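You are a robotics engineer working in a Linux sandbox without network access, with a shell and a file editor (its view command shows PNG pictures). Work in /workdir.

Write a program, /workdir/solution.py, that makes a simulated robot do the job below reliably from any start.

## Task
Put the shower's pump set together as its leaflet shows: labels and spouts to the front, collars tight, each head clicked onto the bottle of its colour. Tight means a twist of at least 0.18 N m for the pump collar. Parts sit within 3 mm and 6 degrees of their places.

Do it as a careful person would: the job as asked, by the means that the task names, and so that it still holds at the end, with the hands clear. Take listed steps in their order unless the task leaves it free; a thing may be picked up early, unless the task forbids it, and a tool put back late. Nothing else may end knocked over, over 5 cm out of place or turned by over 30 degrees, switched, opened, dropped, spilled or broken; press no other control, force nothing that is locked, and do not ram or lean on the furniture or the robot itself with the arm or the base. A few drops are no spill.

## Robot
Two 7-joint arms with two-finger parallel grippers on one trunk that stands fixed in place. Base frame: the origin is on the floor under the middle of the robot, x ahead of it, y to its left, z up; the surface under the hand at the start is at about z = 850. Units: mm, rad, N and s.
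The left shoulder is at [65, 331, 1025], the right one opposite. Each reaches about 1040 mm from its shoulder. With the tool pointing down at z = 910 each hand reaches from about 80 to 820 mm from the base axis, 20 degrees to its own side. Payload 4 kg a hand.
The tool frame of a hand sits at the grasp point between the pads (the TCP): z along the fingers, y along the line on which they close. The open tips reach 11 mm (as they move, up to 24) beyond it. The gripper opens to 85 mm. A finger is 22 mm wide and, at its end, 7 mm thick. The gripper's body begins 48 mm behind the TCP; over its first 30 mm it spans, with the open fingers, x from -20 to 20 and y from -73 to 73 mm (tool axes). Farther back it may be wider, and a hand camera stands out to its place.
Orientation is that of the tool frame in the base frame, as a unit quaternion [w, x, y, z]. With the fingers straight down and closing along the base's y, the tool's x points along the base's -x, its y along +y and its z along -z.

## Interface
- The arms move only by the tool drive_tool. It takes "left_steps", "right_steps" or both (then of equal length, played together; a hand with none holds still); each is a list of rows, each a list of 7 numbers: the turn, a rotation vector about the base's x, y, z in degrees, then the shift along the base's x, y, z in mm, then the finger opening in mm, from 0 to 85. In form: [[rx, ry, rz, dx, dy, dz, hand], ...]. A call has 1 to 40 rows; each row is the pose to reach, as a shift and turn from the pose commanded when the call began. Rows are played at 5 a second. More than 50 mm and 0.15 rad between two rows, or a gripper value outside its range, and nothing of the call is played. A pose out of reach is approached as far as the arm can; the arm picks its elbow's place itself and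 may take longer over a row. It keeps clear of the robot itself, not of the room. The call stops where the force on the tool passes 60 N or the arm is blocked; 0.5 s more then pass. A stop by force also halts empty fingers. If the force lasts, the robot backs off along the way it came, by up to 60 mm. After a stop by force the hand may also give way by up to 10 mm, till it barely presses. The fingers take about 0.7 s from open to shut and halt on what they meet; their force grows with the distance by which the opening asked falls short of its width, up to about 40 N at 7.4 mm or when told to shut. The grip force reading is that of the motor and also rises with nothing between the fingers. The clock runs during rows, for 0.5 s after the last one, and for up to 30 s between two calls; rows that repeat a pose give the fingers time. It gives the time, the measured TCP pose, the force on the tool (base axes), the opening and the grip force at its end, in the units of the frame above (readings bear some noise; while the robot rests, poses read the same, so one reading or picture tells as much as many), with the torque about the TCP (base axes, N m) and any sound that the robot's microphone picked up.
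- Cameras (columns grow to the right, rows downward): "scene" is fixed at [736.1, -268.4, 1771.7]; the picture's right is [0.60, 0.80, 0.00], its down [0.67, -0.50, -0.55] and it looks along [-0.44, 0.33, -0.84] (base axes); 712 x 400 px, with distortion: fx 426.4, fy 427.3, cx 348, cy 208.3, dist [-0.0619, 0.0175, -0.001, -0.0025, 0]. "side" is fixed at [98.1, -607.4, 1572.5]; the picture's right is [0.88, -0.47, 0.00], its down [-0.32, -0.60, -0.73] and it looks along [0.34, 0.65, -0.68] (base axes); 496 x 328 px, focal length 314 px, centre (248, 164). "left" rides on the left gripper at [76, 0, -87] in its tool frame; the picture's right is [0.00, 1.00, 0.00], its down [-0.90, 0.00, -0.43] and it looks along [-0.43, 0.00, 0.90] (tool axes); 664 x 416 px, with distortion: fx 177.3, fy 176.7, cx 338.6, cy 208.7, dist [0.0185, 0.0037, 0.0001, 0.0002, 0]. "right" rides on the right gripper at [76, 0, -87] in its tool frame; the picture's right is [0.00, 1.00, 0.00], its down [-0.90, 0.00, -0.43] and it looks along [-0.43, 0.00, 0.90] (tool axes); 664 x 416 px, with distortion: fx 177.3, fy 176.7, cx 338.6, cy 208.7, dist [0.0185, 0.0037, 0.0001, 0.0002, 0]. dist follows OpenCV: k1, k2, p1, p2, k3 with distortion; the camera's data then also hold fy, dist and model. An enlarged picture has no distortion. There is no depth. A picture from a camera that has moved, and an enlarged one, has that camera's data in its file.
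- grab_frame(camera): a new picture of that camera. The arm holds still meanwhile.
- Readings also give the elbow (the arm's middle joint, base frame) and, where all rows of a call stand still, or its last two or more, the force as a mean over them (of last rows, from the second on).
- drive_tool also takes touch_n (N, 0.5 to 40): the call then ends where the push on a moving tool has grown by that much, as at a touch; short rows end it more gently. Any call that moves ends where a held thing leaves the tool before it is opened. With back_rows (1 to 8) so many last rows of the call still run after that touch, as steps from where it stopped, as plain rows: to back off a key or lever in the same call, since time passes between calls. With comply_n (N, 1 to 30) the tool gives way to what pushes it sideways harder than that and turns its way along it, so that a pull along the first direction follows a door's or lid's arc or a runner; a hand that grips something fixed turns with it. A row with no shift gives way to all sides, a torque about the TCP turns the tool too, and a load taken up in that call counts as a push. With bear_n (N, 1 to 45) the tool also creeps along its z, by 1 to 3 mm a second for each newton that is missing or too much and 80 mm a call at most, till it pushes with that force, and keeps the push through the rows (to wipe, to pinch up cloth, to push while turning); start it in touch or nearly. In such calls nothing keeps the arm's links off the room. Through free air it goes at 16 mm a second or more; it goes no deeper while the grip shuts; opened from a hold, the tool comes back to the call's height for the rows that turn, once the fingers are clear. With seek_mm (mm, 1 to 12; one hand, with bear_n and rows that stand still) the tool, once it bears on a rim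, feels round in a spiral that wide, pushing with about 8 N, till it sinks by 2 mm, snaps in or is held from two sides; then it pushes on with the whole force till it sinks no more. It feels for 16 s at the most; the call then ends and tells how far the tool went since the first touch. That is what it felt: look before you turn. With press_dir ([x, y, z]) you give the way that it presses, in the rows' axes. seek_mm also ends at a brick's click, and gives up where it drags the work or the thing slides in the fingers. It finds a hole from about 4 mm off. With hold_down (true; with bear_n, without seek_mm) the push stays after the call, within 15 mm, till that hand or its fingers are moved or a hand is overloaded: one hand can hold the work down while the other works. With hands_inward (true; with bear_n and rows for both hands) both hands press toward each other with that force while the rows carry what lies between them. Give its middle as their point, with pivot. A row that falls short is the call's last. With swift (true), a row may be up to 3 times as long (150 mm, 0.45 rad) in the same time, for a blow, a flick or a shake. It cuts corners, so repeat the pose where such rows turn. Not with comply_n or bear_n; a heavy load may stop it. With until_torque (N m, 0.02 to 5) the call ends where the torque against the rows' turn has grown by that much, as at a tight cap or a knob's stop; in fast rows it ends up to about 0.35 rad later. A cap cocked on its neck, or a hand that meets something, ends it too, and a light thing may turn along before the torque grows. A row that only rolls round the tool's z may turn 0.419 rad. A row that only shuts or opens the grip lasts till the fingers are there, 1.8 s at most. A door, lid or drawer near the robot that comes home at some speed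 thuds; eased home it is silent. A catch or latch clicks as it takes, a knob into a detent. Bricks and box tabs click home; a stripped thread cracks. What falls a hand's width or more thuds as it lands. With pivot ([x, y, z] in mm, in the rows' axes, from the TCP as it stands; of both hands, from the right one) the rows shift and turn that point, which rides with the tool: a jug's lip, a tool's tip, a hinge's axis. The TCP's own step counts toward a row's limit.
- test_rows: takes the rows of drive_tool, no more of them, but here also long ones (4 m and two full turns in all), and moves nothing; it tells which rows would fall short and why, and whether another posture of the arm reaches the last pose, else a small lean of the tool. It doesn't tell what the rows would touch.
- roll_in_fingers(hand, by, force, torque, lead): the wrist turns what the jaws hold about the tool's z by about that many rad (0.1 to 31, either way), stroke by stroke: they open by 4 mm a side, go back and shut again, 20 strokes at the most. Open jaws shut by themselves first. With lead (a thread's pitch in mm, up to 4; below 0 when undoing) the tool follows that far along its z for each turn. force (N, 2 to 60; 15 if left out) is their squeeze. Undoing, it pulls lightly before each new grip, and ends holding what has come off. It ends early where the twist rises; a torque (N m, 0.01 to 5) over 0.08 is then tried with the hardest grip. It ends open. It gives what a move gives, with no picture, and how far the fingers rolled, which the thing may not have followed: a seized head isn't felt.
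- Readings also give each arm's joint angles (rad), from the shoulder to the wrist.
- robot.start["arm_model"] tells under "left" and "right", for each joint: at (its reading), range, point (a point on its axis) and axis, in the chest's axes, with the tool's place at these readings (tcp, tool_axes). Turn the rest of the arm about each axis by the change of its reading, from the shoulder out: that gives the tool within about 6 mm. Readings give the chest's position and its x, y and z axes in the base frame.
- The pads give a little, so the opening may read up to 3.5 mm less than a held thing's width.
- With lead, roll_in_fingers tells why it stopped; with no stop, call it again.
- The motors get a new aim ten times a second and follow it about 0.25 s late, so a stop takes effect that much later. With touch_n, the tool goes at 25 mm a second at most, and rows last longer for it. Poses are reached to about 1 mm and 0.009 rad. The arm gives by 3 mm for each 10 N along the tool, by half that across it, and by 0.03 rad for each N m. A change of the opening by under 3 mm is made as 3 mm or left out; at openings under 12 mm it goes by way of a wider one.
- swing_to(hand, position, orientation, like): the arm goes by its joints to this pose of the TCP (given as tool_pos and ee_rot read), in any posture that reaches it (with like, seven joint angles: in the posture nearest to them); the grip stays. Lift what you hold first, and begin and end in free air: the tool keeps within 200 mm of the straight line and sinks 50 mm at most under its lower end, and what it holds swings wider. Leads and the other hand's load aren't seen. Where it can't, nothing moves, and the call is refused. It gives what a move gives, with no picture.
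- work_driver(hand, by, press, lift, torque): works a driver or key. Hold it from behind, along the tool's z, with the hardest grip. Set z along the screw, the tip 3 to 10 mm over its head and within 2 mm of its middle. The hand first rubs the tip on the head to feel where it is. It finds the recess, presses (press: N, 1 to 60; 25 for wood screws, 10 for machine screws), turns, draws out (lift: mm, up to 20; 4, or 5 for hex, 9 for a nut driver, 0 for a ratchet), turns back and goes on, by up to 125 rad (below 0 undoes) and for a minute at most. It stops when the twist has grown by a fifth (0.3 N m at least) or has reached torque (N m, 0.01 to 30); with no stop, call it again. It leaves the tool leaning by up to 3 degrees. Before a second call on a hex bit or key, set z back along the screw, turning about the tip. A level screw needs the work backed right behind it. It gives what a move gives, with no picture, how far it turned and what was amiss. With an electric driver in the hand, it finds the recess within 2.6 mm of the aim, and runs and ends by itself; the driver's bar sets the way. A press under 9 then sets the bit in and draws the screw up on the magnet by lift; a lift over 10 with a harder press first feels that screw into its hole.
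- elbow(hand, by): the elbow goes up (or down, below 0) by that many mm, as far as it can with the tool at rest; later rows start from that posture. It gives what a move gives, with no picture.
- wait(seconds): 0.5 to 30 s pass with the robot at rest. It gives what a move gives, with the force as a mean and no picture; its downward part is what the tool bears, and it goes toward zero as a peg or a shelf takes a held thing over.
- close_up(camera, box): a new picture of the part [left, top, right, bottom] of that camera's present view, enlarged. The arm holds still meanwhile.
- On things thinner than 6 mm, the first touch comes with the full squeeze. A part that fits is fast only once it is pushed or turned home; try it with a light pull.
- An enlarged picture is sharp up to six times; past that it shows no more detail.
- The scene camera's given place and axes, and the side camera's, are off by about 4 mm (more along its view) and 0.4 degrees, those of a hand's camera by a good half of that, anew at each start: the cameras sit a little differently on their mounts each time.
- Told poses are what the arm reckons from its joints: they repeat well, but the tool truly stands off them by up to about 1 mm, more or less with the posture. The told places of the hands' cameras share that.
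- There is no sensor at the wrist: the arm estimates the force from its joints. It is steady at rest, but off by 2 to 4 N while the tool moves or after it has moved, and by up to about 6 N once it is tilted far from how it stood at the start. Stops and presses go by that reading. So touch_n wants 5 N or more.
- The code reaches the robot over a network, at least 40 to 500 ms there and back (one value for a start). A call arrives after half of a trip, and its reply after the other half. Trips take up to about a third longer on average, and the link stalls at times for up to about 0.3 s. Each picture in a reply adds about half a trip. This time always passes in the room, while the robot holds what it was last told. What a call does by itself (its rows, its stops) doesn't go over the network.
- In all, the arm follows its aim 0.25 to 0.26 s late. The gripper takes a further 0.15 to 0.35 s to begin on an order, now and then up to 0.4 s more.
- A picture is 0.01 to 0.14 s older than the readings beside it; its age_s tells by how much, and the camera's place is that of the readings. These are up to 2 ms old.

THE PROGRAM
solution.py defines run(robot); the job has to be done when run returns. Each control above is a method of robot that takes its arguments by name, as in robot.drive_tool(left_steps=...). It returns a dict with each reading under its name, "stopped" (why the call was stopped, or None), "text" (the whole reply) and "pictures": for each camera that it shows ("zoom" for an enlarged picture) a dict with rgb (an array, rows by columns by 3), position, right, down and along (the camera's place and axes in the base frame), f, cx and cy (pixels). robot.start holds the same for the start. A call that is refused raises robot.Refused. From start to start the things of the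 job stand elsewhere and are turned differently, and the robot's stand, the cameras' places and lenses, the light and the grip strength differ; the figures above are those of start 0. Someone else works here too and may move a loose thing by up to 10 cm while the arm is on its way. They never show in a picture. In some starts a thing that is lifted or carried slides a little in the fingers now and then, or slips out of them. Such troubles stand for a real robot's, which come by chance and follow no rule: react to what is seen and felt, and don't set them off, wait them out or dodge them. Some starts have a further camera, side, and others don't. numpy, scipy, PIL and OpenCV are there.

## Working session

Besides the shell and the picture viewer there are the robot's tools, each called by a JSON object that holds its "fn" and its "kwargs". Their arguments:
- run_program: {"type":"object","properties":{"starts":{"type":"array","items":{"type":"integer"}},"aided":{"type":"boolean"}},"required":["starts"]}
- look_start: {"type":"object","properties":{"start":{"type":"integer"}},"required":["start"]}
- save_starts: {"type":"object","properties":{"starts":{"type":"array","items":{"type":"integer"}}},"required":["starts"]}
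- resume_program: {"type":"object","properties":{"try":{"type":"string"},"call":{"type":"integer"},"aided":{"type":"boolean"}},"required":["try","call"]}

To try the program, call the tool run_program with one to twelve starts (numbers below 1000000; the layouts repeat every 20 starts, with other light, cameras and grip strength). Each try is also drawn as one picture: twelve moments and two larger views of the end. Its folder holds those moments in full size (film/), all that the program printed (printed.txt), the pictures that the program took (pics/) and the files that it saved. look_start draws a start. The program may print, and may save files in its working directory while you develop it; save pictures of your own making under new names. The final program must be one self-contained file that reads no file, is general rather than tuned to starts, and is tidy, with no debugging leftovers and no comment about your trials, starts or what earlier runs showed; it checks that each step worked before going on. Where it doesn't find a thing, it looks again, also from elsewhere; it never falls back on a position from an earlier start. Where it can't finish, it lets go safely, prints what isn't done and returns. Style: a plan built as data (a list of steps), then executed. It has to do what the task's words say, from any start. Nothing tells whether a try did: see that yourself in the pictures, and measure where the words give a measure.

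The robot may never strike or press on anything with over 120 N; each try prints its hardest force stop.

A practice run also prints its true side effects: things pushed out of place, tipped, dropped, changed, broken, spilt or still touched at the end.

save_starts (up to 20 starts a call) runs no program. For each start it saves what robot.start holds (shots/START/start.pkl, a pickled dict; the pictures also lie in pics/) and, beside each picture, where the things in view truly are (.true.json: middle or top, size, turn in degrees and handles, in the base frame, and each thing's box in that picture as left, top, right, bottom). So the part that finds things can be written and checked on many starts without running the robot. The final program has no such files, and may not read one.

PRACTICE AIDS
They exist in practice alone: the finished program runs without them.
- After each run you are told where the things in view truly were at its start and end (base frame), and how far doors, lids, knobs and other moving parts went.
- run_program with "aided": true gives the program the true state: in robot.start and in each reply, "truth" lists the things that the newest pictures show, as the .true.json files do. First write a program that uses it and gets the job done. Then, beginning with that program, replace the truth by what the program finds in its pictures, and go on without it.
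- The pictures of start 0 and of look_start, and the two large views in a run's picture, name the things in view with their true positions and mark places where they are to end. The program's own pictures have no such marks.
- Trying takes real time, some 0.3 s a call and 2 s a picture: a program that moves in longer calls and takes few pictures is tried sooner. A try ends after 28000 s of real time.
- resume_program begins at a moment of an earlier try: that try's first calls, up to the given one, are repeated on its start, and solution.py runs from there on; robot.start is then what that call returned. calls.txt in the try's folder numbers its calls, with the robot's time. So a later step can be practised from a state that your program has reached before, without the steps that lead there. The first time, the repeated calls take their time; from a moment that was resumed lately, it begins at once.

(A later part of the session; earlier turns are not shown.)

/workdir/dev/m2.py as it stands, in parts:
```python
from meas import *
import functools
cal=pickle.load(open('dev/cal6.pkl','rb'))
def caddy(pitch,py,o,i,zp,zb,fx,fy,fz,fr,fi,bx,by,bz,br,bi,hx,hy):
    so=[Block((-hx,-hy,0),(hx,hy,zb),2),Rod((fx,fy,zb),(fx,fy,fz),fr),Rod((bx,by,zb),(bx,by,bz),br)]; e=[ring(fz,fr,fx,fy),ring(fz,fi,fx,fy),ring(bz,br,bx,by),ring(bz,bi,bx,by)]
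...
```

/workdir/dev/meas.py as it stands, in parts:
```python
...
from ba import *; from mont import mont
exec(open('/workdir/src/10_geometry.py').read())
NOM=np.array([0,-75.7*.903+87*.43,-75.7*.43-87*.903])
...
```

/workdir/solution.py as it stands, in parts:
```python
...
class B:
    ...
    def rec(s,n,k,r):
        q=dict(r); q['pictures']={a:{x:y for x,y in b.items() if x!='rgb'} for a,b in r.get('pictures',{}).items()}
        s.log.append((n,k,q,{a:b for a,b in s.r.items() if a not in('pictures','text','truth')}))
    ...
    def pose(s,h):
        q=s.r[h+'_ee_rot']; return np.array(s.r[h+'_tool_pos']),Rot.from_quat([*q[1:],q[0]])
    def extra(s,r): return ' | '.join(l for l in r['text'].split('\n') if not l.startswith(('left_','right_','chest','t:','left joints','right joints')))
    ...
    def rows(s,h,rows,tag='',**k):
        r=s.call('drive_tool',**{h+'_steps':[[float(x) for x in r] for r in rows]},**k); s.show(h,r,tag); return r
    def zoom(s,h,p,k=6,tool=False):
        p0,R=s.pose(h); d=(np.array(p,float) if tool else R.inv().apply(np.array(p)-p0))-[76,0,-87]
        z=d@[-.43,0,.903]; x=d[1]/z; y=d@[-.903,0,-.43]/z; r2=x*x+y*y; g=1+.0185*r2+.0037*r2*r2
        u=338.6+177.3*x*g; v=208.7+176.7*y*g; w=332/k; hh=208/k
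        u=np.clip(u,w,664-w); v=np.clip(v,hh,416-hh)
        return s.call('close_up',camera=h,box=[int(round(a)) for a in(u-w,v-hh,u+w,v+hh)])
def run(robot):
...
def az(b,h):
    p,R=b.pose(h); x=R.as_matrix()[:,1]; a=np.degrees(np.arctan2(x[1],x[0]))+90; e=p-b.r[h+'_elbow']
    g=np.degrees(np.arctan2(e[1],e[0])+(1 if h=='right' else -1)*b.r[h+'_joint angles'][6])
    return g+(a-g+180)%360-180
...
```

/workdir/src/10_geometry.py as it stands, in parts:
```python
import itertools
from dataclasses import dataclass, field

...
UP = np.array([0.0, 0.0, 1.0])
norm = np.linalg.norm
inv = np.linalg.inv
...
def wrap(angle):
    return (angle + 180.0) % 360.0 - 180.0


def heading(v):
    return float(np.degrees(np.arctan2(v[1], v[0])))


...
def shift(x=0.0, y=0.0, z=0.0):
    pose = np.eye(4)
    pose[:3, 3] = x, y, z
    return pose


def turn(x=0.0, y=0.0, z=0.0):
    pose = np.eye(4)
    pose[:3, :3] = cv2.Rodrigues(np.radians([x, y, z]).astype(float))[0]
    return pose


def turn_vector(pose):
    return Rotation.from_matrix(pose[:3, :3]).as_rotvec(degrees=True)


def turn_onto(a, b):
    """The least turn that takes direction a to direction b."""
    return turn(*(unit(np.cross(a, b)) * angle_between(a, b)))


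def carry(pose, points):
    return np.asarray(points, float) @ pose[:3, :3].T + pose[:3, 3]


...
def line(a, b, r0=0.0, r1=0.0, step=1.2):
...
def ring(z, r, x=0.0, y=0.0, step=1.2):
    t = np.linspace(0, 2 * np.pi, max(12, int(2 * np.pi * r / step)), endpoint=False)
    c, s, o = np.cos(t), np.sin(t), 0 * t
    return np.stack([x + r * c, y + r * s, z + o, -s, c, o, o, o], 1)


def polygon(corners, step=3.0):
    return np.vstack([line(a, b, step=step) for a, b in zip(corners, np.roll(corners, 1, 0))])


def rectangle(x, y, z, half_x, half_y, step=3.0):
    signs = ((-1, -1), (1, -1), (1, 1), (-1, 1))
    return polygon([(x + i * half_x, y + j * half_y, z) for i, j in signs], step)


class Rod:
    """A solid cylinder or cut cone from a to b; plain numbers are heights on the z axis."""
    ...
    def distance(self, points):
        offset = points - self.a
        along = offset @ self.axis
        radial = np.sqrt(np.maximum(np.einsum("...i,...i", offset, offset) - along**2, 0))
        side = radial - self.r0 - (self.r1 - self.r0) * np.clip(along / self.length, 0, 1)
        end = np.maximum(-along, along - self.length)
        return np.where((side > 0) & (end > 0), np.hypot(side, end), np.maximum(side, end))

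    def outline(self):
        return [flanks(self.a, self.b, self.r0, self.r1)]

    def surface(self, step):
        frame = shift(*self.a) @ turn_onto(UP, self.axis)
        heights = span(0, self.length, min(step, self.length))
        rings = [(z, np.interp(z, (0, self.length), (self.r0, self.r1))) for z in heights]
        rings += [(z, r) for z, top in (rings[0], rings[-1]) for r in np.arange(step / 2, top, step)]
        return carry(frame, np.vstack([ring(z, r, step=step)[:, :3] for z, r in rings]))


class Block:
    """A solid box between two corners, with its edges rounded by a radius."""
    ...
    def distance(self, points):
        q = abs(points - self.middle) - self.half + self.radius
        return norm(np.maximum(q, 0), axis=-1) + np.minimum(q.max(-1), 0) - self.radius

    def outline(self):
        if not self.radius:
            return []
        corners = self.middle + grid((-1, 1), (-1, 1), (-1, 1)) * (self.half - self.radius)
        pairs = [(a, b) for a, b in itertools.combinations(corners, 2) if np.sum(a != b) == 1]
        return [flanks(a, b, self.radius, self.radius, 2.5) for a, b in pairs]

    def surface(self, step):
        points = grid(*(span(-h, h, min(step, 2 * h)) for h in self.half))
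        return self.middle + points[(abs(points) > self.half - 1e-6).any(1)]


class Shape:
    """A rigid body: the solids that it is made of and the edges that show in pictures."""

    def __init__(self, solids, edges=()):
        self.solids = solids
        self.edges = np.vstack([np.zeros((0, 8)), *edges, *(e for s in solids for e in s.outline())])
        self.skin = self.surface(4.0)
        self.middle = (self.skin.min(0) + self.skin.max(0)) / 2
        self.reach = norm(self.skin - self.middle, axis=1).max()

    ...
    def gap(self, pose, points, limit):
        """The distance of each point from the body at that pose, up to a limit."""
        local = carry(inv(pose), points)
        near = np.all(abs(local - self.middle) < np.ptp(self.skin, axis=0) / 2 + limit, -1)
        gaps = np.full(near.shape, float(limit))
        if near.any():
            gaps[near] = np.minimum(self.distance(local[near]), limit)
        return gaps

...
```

View /workdir/v/a.png

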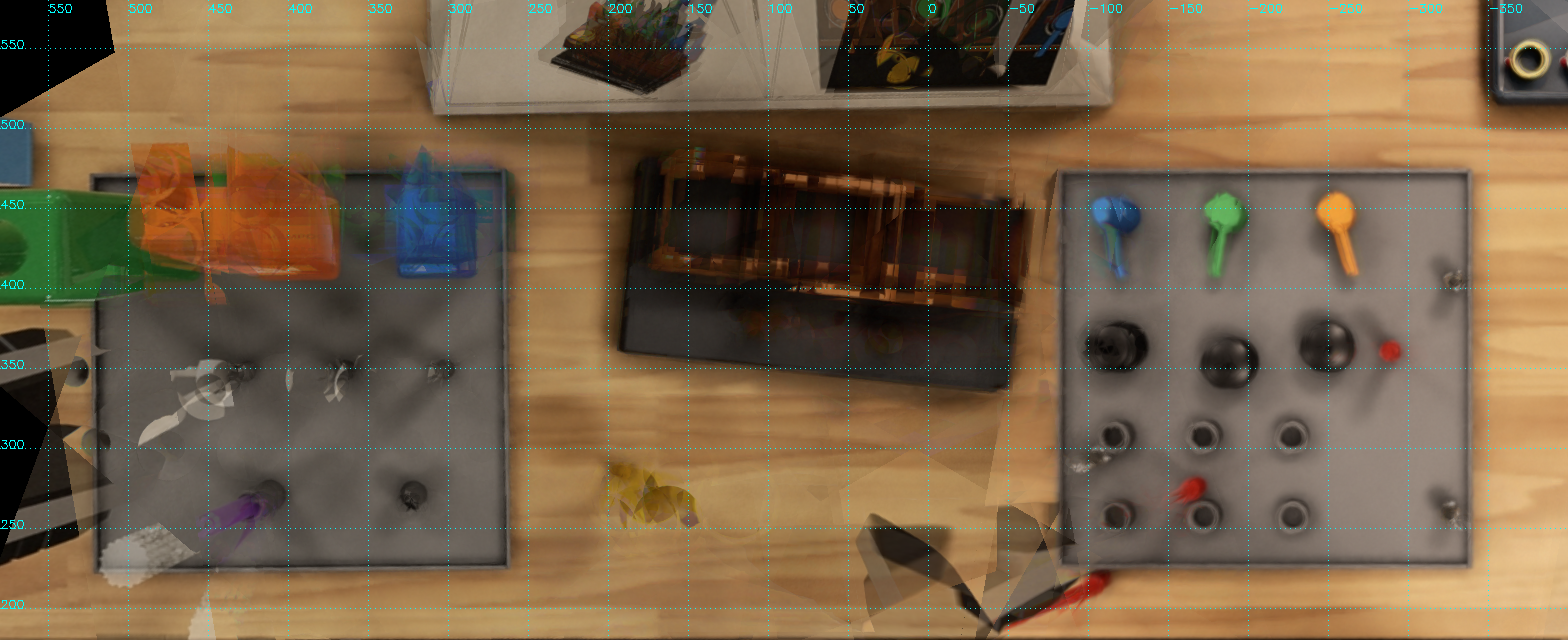

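```bash
cd /workdir; cat > src/20_shapes.py <<'EOF'
# ---------------------------------------------------------------------------
# The shapes of the kit. Each origin is the middle of the foot; the front is -y.
# ---------------------------------------------------------------------------

POCKETS = {"orange": (-76, 24), "green": (0, 24), "blue": (76, 24)}
FUNNEL_SOCKET, BRUSH_SOCKET = (-40, -34), (45, -34)
CADDY_FLOOR, TRAY_FLOOR = 16.0, 5.0


def post(x, y, low, high, radius):
    return Rod((x, y, low), (x, y, high), radius)


def caddy_shape():
    solids, edges = [Block((-120, -60, 0), (120, 60, CADDY_FLOOR), 2)], []
    for (x, y), top, outer, inner in ((FUNNEL_SOCKET, 40, 10.3, 4.9), (BRUSH_SOCKET, 44, 11.8, 6.4)):
        solids.append(post(x, y, CADDY_FLOOR, top, outer))
        edges += [ring(top, outer, x, y), ring(top, inner, x, y)]
    for x, y in POCKETS.values():
        edges += [rectangle(x, y, 41.7, half, half) for half in (26.85, 32.7)]
        for side in (-1, 1):
            solids.append(Block((x + side * 26.85, y - 32.7, 16), (x + side * 32.7, y + 32.7, 41.7)))
            solids.append(Block((x - 32.7, y + side * 26.85, 16), (x + 32.7, y + side * 32.7, 41.7)))
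    return Shape(solids, edges)


def tray_shape(holders):
    solids = [Block((-125, -130, 0), (125, 130, TRAY_FLOOR))]
    for side in (-1, 1):
        solids.append(Block((side * 122, -130, 0), (side * 125, 130, 8)))
        solids.append(Block((-125, side * 127, 0), (125, side * 130, 8)))
    solids += [post(x, y, TRAY_FLOOR, top, radius) for x, y, top, radius in holders]
    rims = [ring(top, radius, x, y, 3.0) for x, y, top, radius in holders]
    return Shape(solids, [rectangle(0, 0, z, 125, 130, 5.0) for z in (0, 8)] + rims)


def tip_of(opening):
    """How far the finger tips reach beyond the TCP; they swing on links of 57.5 mm."""
    return np.sqrt(57.5**2 - (opening / 2 - 5.7) ** 2) - 33.6


@functools.lru_cache(maxsize=64)
def gripper_shape(opening):
    """The hand in its tool frame: palm, wrist, plug, camera and both fingers."""
    tip, y = tip_of(opening), opening / 2 - 0.1
    solids = [
        Block((-22, -74, -95), (22, 74, -55)),
        Block((-24, -43, -80), (24, 43, -48)),
        Rod(-200, -76, 47),
        Block((-68, -22, -140), (80, 22, -88)),
        Rod((76, 0, -87), (90, 0, -117), 30),
    ]
    edges = []
    for s in (-1, 1):
        solids += [
            Block((-11, s * y, tip - 37.5), (11, s * (y + 6.7), tip)),
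            Block((-8, s * (y + 5), tip - 38), (8, s * (y + 13.5), tip - 18)),
            Block((-19.5, s * (y + 1), tip - 58), (19.5, s * (y + 16), tip - 38)),
            Block((-14, s * (y + 1), -60), (14, s * (y + 32), tip - 43)),
            Rod((0, s * (y + 25), tip - 53), (0, s * 60, -68), 9),
        ]
        edges += [
            line((-10.5, s * y, tip - 5), (-10.5, s * y, tip - 25)),
            line((-7, s * y, tip), (7, s * y, tip)),
            line((11, s * (y + 1.5), tip), (11, s * (y + 6), tip), step=0.3),
            line((11, s * (y + 6.7), tip), (11, s * (y + 6.7), tip - 17)),
            line((11, s * (y + 1.58), tip - 3), (11, s * (y + 1.58), tip - 25)),
        ]
    return Shape(solids, edges, outlined=False)


CADDY = caddy_shape()
SMALL_PARTS_TRAY = tray_shape([(x, y, 11, 9.7) for x in (-42, -92) for y in (94, 38, -18)])
TALL_PARTS_TRAY = tray_shape(
    [(0, y, 35, 6) for y in (-90, -28, 35)] + [(-79, -69, 27, 7.5), (-78, 20, 30, 9.5)]
)
LEAFLET_LEAN = turn(y=30.5)
LEAFLET = Shape(
    [Block((0, -212, 0), (6, 212, 303))],
    [polygon([(0, -212, 0), (0, 212, 0), (0, 212, 303), (0, -212, 303)], 6.0)],
)
BOTTLE = Shape(
    [Block((-25.85, -25.85, 0), (25.85, 25.85, 100), 6), Rod(100, 114, 12.4)],
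    [ring(114, 12.4), ring(114, 10), ring(100, 12.4)],
)
BARREL = Shape(
    [Rod(108.3, 110.3, 12.25), Rod(69.5, 108.3, 9.1), Rod(62, 69.5, 2.7, 9.1), Rod(0, 62, 2.7)],
    [ring(110.3, 12.25), ring(108.3, 12.25), ring(110.3, 6.5), ring(69.5, 9.1), ring(0, 2.7)],
)
SPRING = Shape([Rod(0, 22, 6)], [ring(0, 6), ring(22, 6)])
PISTON = Shape(
    [Rod(0, 9.5, 6.05), Rod(9.5, 44, 4.1)],
    [ring(0.6, 6.05, step=0.8), ring(9.5, 6.05, step=0.8), ring(43.2, 4.1, step=0.6)],
)
COLLAR = Shape(
    [Rod(0, 14, 15.87), Rod(14, 16, 15.87, 14.95), Rod(16, 21, 14.95, 7)],
    [ring(0, 15.87), ring(16, 14.95), ring(21, 4.75, step=0.6)],
)
HEAD = Shape(
    [Rod(0, 22, 10.5), Rod((0, -8, 16), (0, -24, 15), 3.5), Rod((0, -24, 15), (0, -35, 10.5), 3.5)],
    [ring(0, 10.5), ring(20.3, 10.5)],
)
FUNNEL = Shape(
    [Rod(46, 56, 21), Rod(24, 46, 4.4, 21), Rod(0, 24, 4.4)],
    [ring(56, 21), ring(56, 18.5), ring(46, 21), ring(0, 4.4)],
)
BRUSH = Shape(
    [Rod(68, 106, 10.45), Rod(60, 68, 1.2), Rod(0, 60, 6.03)],
    [ring(106, 10.1), ring(68, 10.45), ring(0, 6.03)],
)


EOF
python3 - <<'EOF'
p='/workdir/src/10_geometry.py'; s=open(p).read()
s=s.replace("import itertools\n","import functools\nimport itertools\n")
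s=s.replace('''    def __init__(self, solids, edges=()):
        self.solids = solids
        self.edges = np.vstack([np.zeros((0, 8)), *edges, *(e for s in solids for e in s.outline())])
        self.skin = self.surface(4.0)
        self.middle = (self.skin.min(0) + self.skin.max(0)) / 2
''','''    def __init__(self, solids, edges=(), outlined=True):
        self.solids = solids
        self.edges = np.vstack([*edges, *(e for s in solids for e in s.outline() if outlined)])
        self.skin = self.surface()
        self.middle = (self.skin.min(0) + self.skin.max(0)) / 2
        self.half = self.skin.max(0) - self.middle
''')
s=s.replace('''    def surface(self, step):
        points = np.vstack([solid.surface(step) for solid in self.solids])
        return points[self.distance(points) > -0.1]
''','''    def surface(self):
        points = np.vstack([solid.surface() for solid in self.solids])
        return points[self.distance(points) > -0.1]
''')
s=s.replace("np.ptp(self.skin, axis=0) / 2 + limit","self.half + limit")
s=s.replace('''    def surface(self, step):
        frame =''','''    def surface(self):
        step = max(4.0, max(self.r0, self.r1) / 3.5)
        frame =''')
s=s.replace('''    def surface(self, step):
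        points = grid''','''    def surface(self):
        step = max(4.0, np.median(self.half) / 2.2)
        points = grid''')
open(p,'w').write(s)
EOF
cat > src/40_arm.py <<'EOF'
# ---------------------------------------------------------------------------
# The arms.
# ---------------------------------------------------------------------------

FINGERS_DOWN = turn(x=180)


class Trouble(Exception):
    """Something did not work out; the step is looked at anew and tried again."""


def tool_pose(position, azimuth, tilt=(0, 0, 0)):
    """Fingers down with the camera toward the azimuth, then tilted by a turn vector."""
    return shift(*position) @ turn(*tilt) @ turn(z=azimuth) @ FINGERS_DOWN


def azimuth_and_tilt(pose):
    tilt = turn_onto(-UP, pose[:3, 2])
    return heading((tilt.T @ pose)[:3, 0]), turn_vector(tilt)


class Arm:
    """One arm with its camera. It keeps the commanded pose, to which all rows refer."""

    def __init__(self, robot, side, readings):
        self.robot, self.side, self.readings = robot, side, readings
        self.sign = 1 if side == "left" else -1
        self.shoulder = np.array(readings["arm_model"][side]["point"][0]) + readings["chest position"]
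        self.aim = self.pose
        self.grip = min(85.0, self.opening)
        self.camera = Camera(inv(self.pose) @ picture_pose(readings["pictures"][side]))

    def read(self, name):
        return np.array(self.readings[f"{self.side}_{name}"], float)

    @property
    def pose(self):
        pose = shift(*self.read("tool_pos"))
        pose[:3, :3] = Rotation.from_quat(np.roll(self.read("ee_rot"), -1)).as_matrix()
        return pose

    @property
    def opening(self):
        return float(self.read("opening"))

    def call(self, control, **arguments):
        reply = getattr(self.robot, control)(**arguments)
        self.readings.update(reply)
        return reply

    def wrist_turn(self, pose):
        """About how far the last joint is from the middle of its range at that pose."""
        return wrap(azimuth_and_tilt(pose)[0] - heading(pose[:3, 3] - self.shoulder))

    def play(self, poses, grips=None, **options):
        rows = [
            [*turn_vector(pose @ inv(self.aim)), *(pose - self.aim)[:3, 3], grip]
            for pose, grip in zip(poses, itertools.repeat(self.grip) if grips is None else grips)
        ]
        reply = self.call("drive_tool", **{f"{self.side}_steps": np.array(rows).tolist()}, **options)
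        self.grip = float(rows[-1][6])
        astray = reply["stopped"] or "bear_n" in options or norm((self.pose - poses[-1])[:3, 3]) > 6
        self.aim = self.pose if astray else poses[-1]
        return reply

    def way_to(self, goal, step):
        """Poses along a straight line, turning the way round that the last joint allows."""
        (start, tilt), (end, end_tilt) = azimuth_and_tilt(self.aim), azimuth_and_tilt(goal)
        natural = heading(self.aim[:3, 3] - self.shoulder)
        by_joint = natural - self.sign * np.degrees(self.read("joint angles")[6])
        start = by_joint + wrap(start - by_joint)
        if abs(wrap(end - start)) < 15 and norm((goal - self.aim)[:2, 3]) < 60:
            end = start + wrap(end - start)
        else:
            end = heading(goal[:3, 3] - self.shoulder) + self.wrist_turn(goal)
        first, last = np.r_[self.aim[:3, 3], start, tilt], np.r_[goal[:3, 3], end, end_tilt]
        count = int(max(norm((last - first)[:3]) / step, (abs(end - start) + norm(end_tilt - tilt)) / 8)) + 1
        return [tool_pose(p[:3], p[3], p[4:]) for p in np.linspace(first, last, count + 1)[1:]]

    def move(self, goal, step=35.0, grip=None):
        """Goes to the goal through free air."""
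        if grip is not None:
            self.grip = float(grip)
        poses = self.way_to(goal, step) + [goal]
        for chunk in np.array_split(poses, (len(poses) + 20) // 21):
            reply = self.play(list(chunk))
            if reply["stopped"]:
                raise Trouble(f"the {self.side} arm was stopped: {reply['stopped']}")
        if norm((self.pose - goal)[:3, 3]) > 4 or norm(turn_vector(self.pose @ inv(goal))) > 3:
            self.aim = self.pose
            raise Trouble(f"the {self.side} arm fell short of its goal")

    def travel(self, goal, height, grip=None):
        """Goes up to the height, across, and down to the goal."""
        if self.aim[2, 3] < height - 1:
            self.move(shift(z=height - self.aim[2, 3]) @ self.aim, 25.0)
        self.move(shift(z=max(0.0, height - goal[2, 3])) @ goal, grip=grip)
        if goal[2, 3] < height:
            self.move(goal, 25.0)

    def set_grip(self, opening, rows=4):
        return self.play([self.aim] * rows, [float(opening)] * rows)

    def look(self, point, width):
        """A close-up of the point that is at least that wide there, as far as the lens allows."""
        lens = self.robot.start["pictures"][self.side]
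        size = np.array(lens["rgb"].shape[1::-1], float)
        seen = carry(inv(self.pose @ self.camera.mount), point)
        depth = max(seen[2], 20.0)
        half = size / 2 / np.clip(size[0] * depth / (lens["f"] * width), 1.3, 6.0)
        middle = np.clip(seen[:2] / depth * lens["f"] + (lens["cx"], lens["cy"]), half, size - half)
        box = [int(round(edge)) for edge in (*(middle - half), *(middle + half))]
        picture = self.call("close_up", camera=self.side, box=box)["pictures"]["zoom"]
        tool = picture_pose(picture) @ inv(self.camera.told)
        tool[:3, 3] = self.read("tool_pos")
        return View(picture, self.camera, tool, self.opening)


EOF
cat > src/30_vision.py <<'EOF'
def picture_pose(picture):
    pose = shift(*picture["position"])
    axes = np.array([picture["right"], picture["down"], picture["along"]]).T
    pose[:3, :3] = Rotation.from_matrix(axes).as_matrix()
    return pose


class Camera:
    def __init__(self, told):
        self.told = told
        self.mount = told


class View:
    def __init__(self, picture, camera, tool, opening):
        self.picture, self.camera, self.tool, self.opening = picture, camera, tool, opening


EOF
cat > dev/rec.py <<'EOF'


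# ---- development wrapper: records every call ----
import pickle as _pickle, sys as _sys, traceback as _tb
np.set_printoptions(precision=2, suppress=True, linewidth=200)
class _Rec:
    def __init__(s, robot):
        s._r = robot; s.start = robot.start; s.Refused = robot.Refused; s.log = [('start', {}, s._strip(robot.start))]; s.last = dict(robot.start)
    def _strip(s, r):
        q = dict(r); q['pictures'] = {a: {x: y for x, y in b.items() if x != 'rgb'} for a, b in r.get('pictures', {}).items()}; return q
    def __getattr__(s, n):
        def f(**k):
            try: r = getattr(s._r, n)(**k)
            except s.Refused as e:
                s.log.append((n, k, {'refused': str(e)})); print('   #', len(s.log) - 1, n, 'REFUSED', e); raise
            s.log.append((n, k, s._strip(r))); s.last.update(r)
            if n in ('close_up', 'grab_frame'): print('   #', len(s.log) - 1, 'pic', k['camera'])
            elif n == 'test_rows': print('   #', len(s.log) - 1, n, r['text'][:300])
            else:
                h = k.get('hand') or ('left' if 'left_steps' in k else 'right')
                x = ' | '.join(l for l in r['text'].split('\n') if not l.startswith(('left_', 'right_', 'chest', 't:', 'left joints', 'right joints')))
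                print('   #', len(s.log) - 1, n[:5], h[0], {a: b for a, b in k.items() if 'steps' not in a and a != 'hand'} or '', 't', r.get('t'), r[h + '_tool_pos'], 'F', r[h + '_wrist_force'], 'Tz', r[h + '_ft_torque'][2], 'op', r[h + '_opening'], r[h + '_finger_force'], 'j7', r[h + '_joint angles'][6], x)
            return r
        return f
_run = run
def run(robot):
    r = _Rec(robot); o = _sys.stdout; _sys.stdout = open('out.txt', 'w')
    try: _run(r)
    except Exception: _tb.print_exc(file=_sys.stdout); print(_tb.format_exc()[-600:], file=o)
    finally: _pickle.dump(r.log, open('log.pkl', 'wb')); _sys.stdout.close(); _sys.stdout = o
EOF
cat > dev/e3.py <<'EOF'
def run(robot):
    R=dict(robot.start); T={t['name']:np.array(t['centre']) for t in R['truth']}
    arms=[Arm(robot,s,R) for s in('left','right')]
    for a in arms:
        a.move(shift(z=max(0,1150-a.aim[2,3]))@a.aim)
    for a in sorted(arms,key=lambda a:-abs(a.aim[1,3])):
        a.move(tool_pose((400,a.sign*220,1200),0))
    for a in arms:
        for y in(60,380): a.look((420,a.sign*y,850),760)
    park=lambda a:a.travel(tool_pose((300,a.sign*450,1180),0),1150)
    park(arms[1]); c=T['shower caddy base']; br=T['bottle brush']
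    for a in arms:
        nat=heading(c-a.shoulder)
        for d,z in((-115,1050),(115,1050),(0,1130)):
            a.travel(tool_pose((c[0],c[1],z),nat+d),1050,40); a.look((c[0],c[1],870),420); a.look(carry(a.pose,(0,0,16)),88)
        if a.side=='left':
            t=br+(78,-20,0)
            for dy in(-150,0,150):
                a.travel(tool_pose((t[0]-76,t[1]+dy,1140),0),1100,85)
                for dx in(-70,70): a.look((t[0]+dx,t[1]+dy*.4,880),450)
        else:
            t=br+(78,-620,0)
            for dy in(100,0,-100):
                a.travel(tool_pose((t[0]-46,t[1]+dy,1060),0),1060,85)
                for dx in(-80,80): a.look((t[0]+dx,t[1]+dy*.4,860),310)
        park(a)
EOF
cat src/[1-4]*.py dev/e3.py dev/rec.py > solution.py; python3 -c "import solution"
```

```text
(no output)
```

{"fn": "run_program", "kwargs": {"starts": [1,2], "aided": true}}

```text
start 1: the program ran to its end; ended at 77 s after 53 calls; force stops 0; side effects: none; picture: runs/007_start1/film.png
truly, at the start (base frame, mm): shower caddy base middle [370.0, 72.0, 872.0], turned -90.0 degrees; pump barrel middle [351.0, 249.0, 910.0], turned -90.0 degrees; pump spring middle [235.0, -147.0, 866.0], turned 173.0 degrees; pump piston middle [217.0, -202.0, 872.0], turned -136.0 degrees; empty shampoo bottle middle [432.0, 340.0, 912.0], turned -90.0 degrees; pump barrel middle [350.0, 311.0, 910.0], turned -90.0 degrees; pump spring middle [320.0, -243.0, 866.0], turned 66.0 degrees; pump piston middle [270.0, -328.0, 877.0], turned 138.0 degrees; empty conditioner bottle middle [432.0, 426.0, 912.0], turned -90.0 degrees; pump barrel middle [351.0, 375.0, 910.0], turned -90.0 degrees; pump spring middle [430.0, -399.0, 861.0], turned -158.0 degrees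; pump piston middle [318.0, -347.0, 877.0], turned 26.0 degrees; empty body wash bottle middle [415.0, 255.0, 912.0], turned -164.0 degrees; refill funnel middle [237.0, 147.0, 878.0], turned -36.0 degrees; bottle brush middle [272.0, 360.0, 908.0], turned -90.0 degrees; pump collar middle [364.0, -170.0, 865.0], turned -90.0 degrees
truly, at the end (base frame, mm): shower caddy base middle [370.0, 72.0, 872.0], turned -90.0 degrees; pump barrel middle [351.0, 249.0, 910.0], turned -90.0 degrees; pump spring middle [235.0, -147.0, 866.0], turned 173.0 degrees; pump piston middle [217.0, -202.0, 872.0], turned -136.0 degrees; empty shampoo bottle middle [432.0, 340.0, 912.0], turned -90.0 degrees; pump barrel middle [350.0, 311.0, 910.0], turned -90.0 degrees; pump spring middle [320.0, -243.0, 866.0], turned 66.0 degrees; pump piston middle [270.0, -328.0, 877.0], turned 138.0 degrees; empty conditioner bottle middle [432.0, 426.0, 912.0], turned -90.0 degrees; pump barrel middle [351.0, 375.0, 910.0], turned -90.0 degrees; pump spring middle [430.0, -399.0, 861.0], turned -158.0 degrees; pump piston middle [318.0, -347.0, 877.0], turned 26.0 degrees; empty body wash bottle middle [415.0, 255.0, 912.0], turned -164.0 degrees; refill funnel middle [237.0, 147.0, 878.0], turned -36.0 degrees; bottle brush middle [272.0, 360.0, 908.0], turned -90.0 degrees; pump collar middle [364.0, -170.0, 865.0], turned -90.0 degrees

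start 2: the program ran to its end; ended at 78 s after 54 calls; force stops 0; side effects: none; picture: runs/007_start2/film.png
truly, at the start (base frame, mm): shower caddy base middle [352.0, -48.0, 872.0], turned -18.0 degrees; pump barrel middle [351.0, 198.0, 910.0], turned -89.0 degrees; pump spring middle [313.0, -287.0, 866.0], turned 2.0 degrees; pump piston middle [216.0, -206.0, 872.0], turned -102.0 degrees; empty shampoo bottle middle [430.0, 290.0, 912.0], turned -89.0 degrees; pump barrel middle [349.0, 261.0, 910.0], turned -89.0 degrees; pump spring middle [264.0, -377.0, 866.0], turned 172.0 degrees; pump piston middle [318.0, -405.0, 877.0], turned 153.0 degrees; empty conditioner bottle middle [428.0, 376.0, 912.0], turned -89.0 degrees; pump barrel middle [349.0, 323.0, 910.0], turned -89.0 degrees; pump spring middle [264.0, -287.0, 866.0], turned 83.0 degrees; pump piston middle [406.0, -425.0, 877.0], turned 78.0 degrees; empty body wash bottle middle [432.0, 205.0, 912.0], turned -89.0 degrees; refill funnel middle [210.0, 298.0, 878.0], turned -69.0 degrees; bottle brush middle [270.0, 307.0, 908.0], turned -89.0 degrees; pump collar middle [364.0, -220.0, 865.0], turned -90.0 degrees
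truly, at the end (base frame, mm): shower caddy base middle [352.0, -48.0, 872.0], turned -18.0 degrees; pump barrel middle [351.0, 198.0, 910.0], turned -89.0 degrees; pump spring middle [313.0, -287.0, 866.0], turned 2.0 degrees; pump piston middle [216.0, -206.0, 872.0], turned -102.0 degrees; empty shampoo bottle middle [430.0, 290.0, 912.0], turned -89.0 degrees; pump barrel middle [349.0, 261.0, 910.0], turned -89.0 degrees; pump spring middle [264.0, -377.0, 866.0], turned 172.0 degrees; pump piston middle [318.0, -405.0, 877.0], turned 153.0 degrees; empty conditioner bottle middle [428.0, 376.0, 912.0], turned -89.0 degrees; pump barrel middle [349.0, 323.0, 910.0], turned -89.0 degrees; pump spring middle [264.0, -287.0, 866.0], turned 83.0 degrees; pump piston middle [406.0, -425.0, 877.0], turned 78.0 degrees; empty body wash bottle middle [432.0, 205.0, 912.0], turned -89.0 degrees; refill funnel middle [210.0, 298.0, 878.0], turned -69.0 degrees; bottle brush middle [270.0, 307.0, 908.0], turned -89.0 degrees; pump collar middle [364.0, -220.0, 865.0], turned -90.0 degrees
```

```bash
cd /workdir; grep -v pic runs/007_start1/out.txt | cut -c1-150 | awk 'NR%3==0'
```

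```text
   # 3 drive l  t 5.7 [359.5, 213.8, 1201.8] F [1.3, -0.7, -0.7] Tz 0.08 op 85.3 0.0 j7 1.147 
   # 6 drive r  t 15.1 [400.5, -220.1, 1199.7] F [-1.1, -0.3, 2.6] Tz -0.05 op 85.3 0.1 j7 -0.276 
   # 15 drive l  t 28.4 [370.0, 71.7, 1050.0] F [1.4, -1.3, 1.6] Tz -0.06 op 40.0 0.1 j7 -0.005 
   # 22 drive l  t 39.6 [274.1, 190.3, 1140.0] F [1.5, -1.6, 0.3] Tz -0.03 op 85.3 0.0 j7 -0.639 
   # 31 drive l  t 46.8 [273.8, 490.1, 1150.0] F [2.8, 0.1, -0.1] Tz 0.02 op 85.3 0.0 j7 0.141 
   # 36 drive r  t 56.7 [370.7, 72.0, 1049.8] F [1.4, -1.5, 0.7] Tz -0.02 op 40.3 0.1 j7 -0.094 
   # 43 drive r  t 68.3 [303.9, -160.2, 1059.9] F [0.2, 0.7, 0.4] Tz 0.02 op 85.3 0.1 j7 -0.592 
   # 52 drive r  t 75.3 [303.5, -359.7, 1149.8] F [-0.2, -0.9, 0.3] Tz -0.04 op 85.3 0.0 j7 0.073 
```

```bash
cd /workdir && ls && ls src dev runs
```

```text
dev
mont.py
pics
runs
shots
solution.py
src
start0
v
dev:
ba.py
base.py
base2.py
cal6.pkl
cal6b.pkl
cal6c.pkl
e1.py
e2.py
e3.py
m1.py
m2.py
m3.py
m4.py
meas.py
rec.py

runs:
002_start1
003_start0
004_start0
005_start0
005_start26
005_start3
005_start5
006_start0
006_start14
006_start8
007_start1
007_start2

src:
10_geometry.py
20_shapes.py
30_vision.py
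40_arm.py
```

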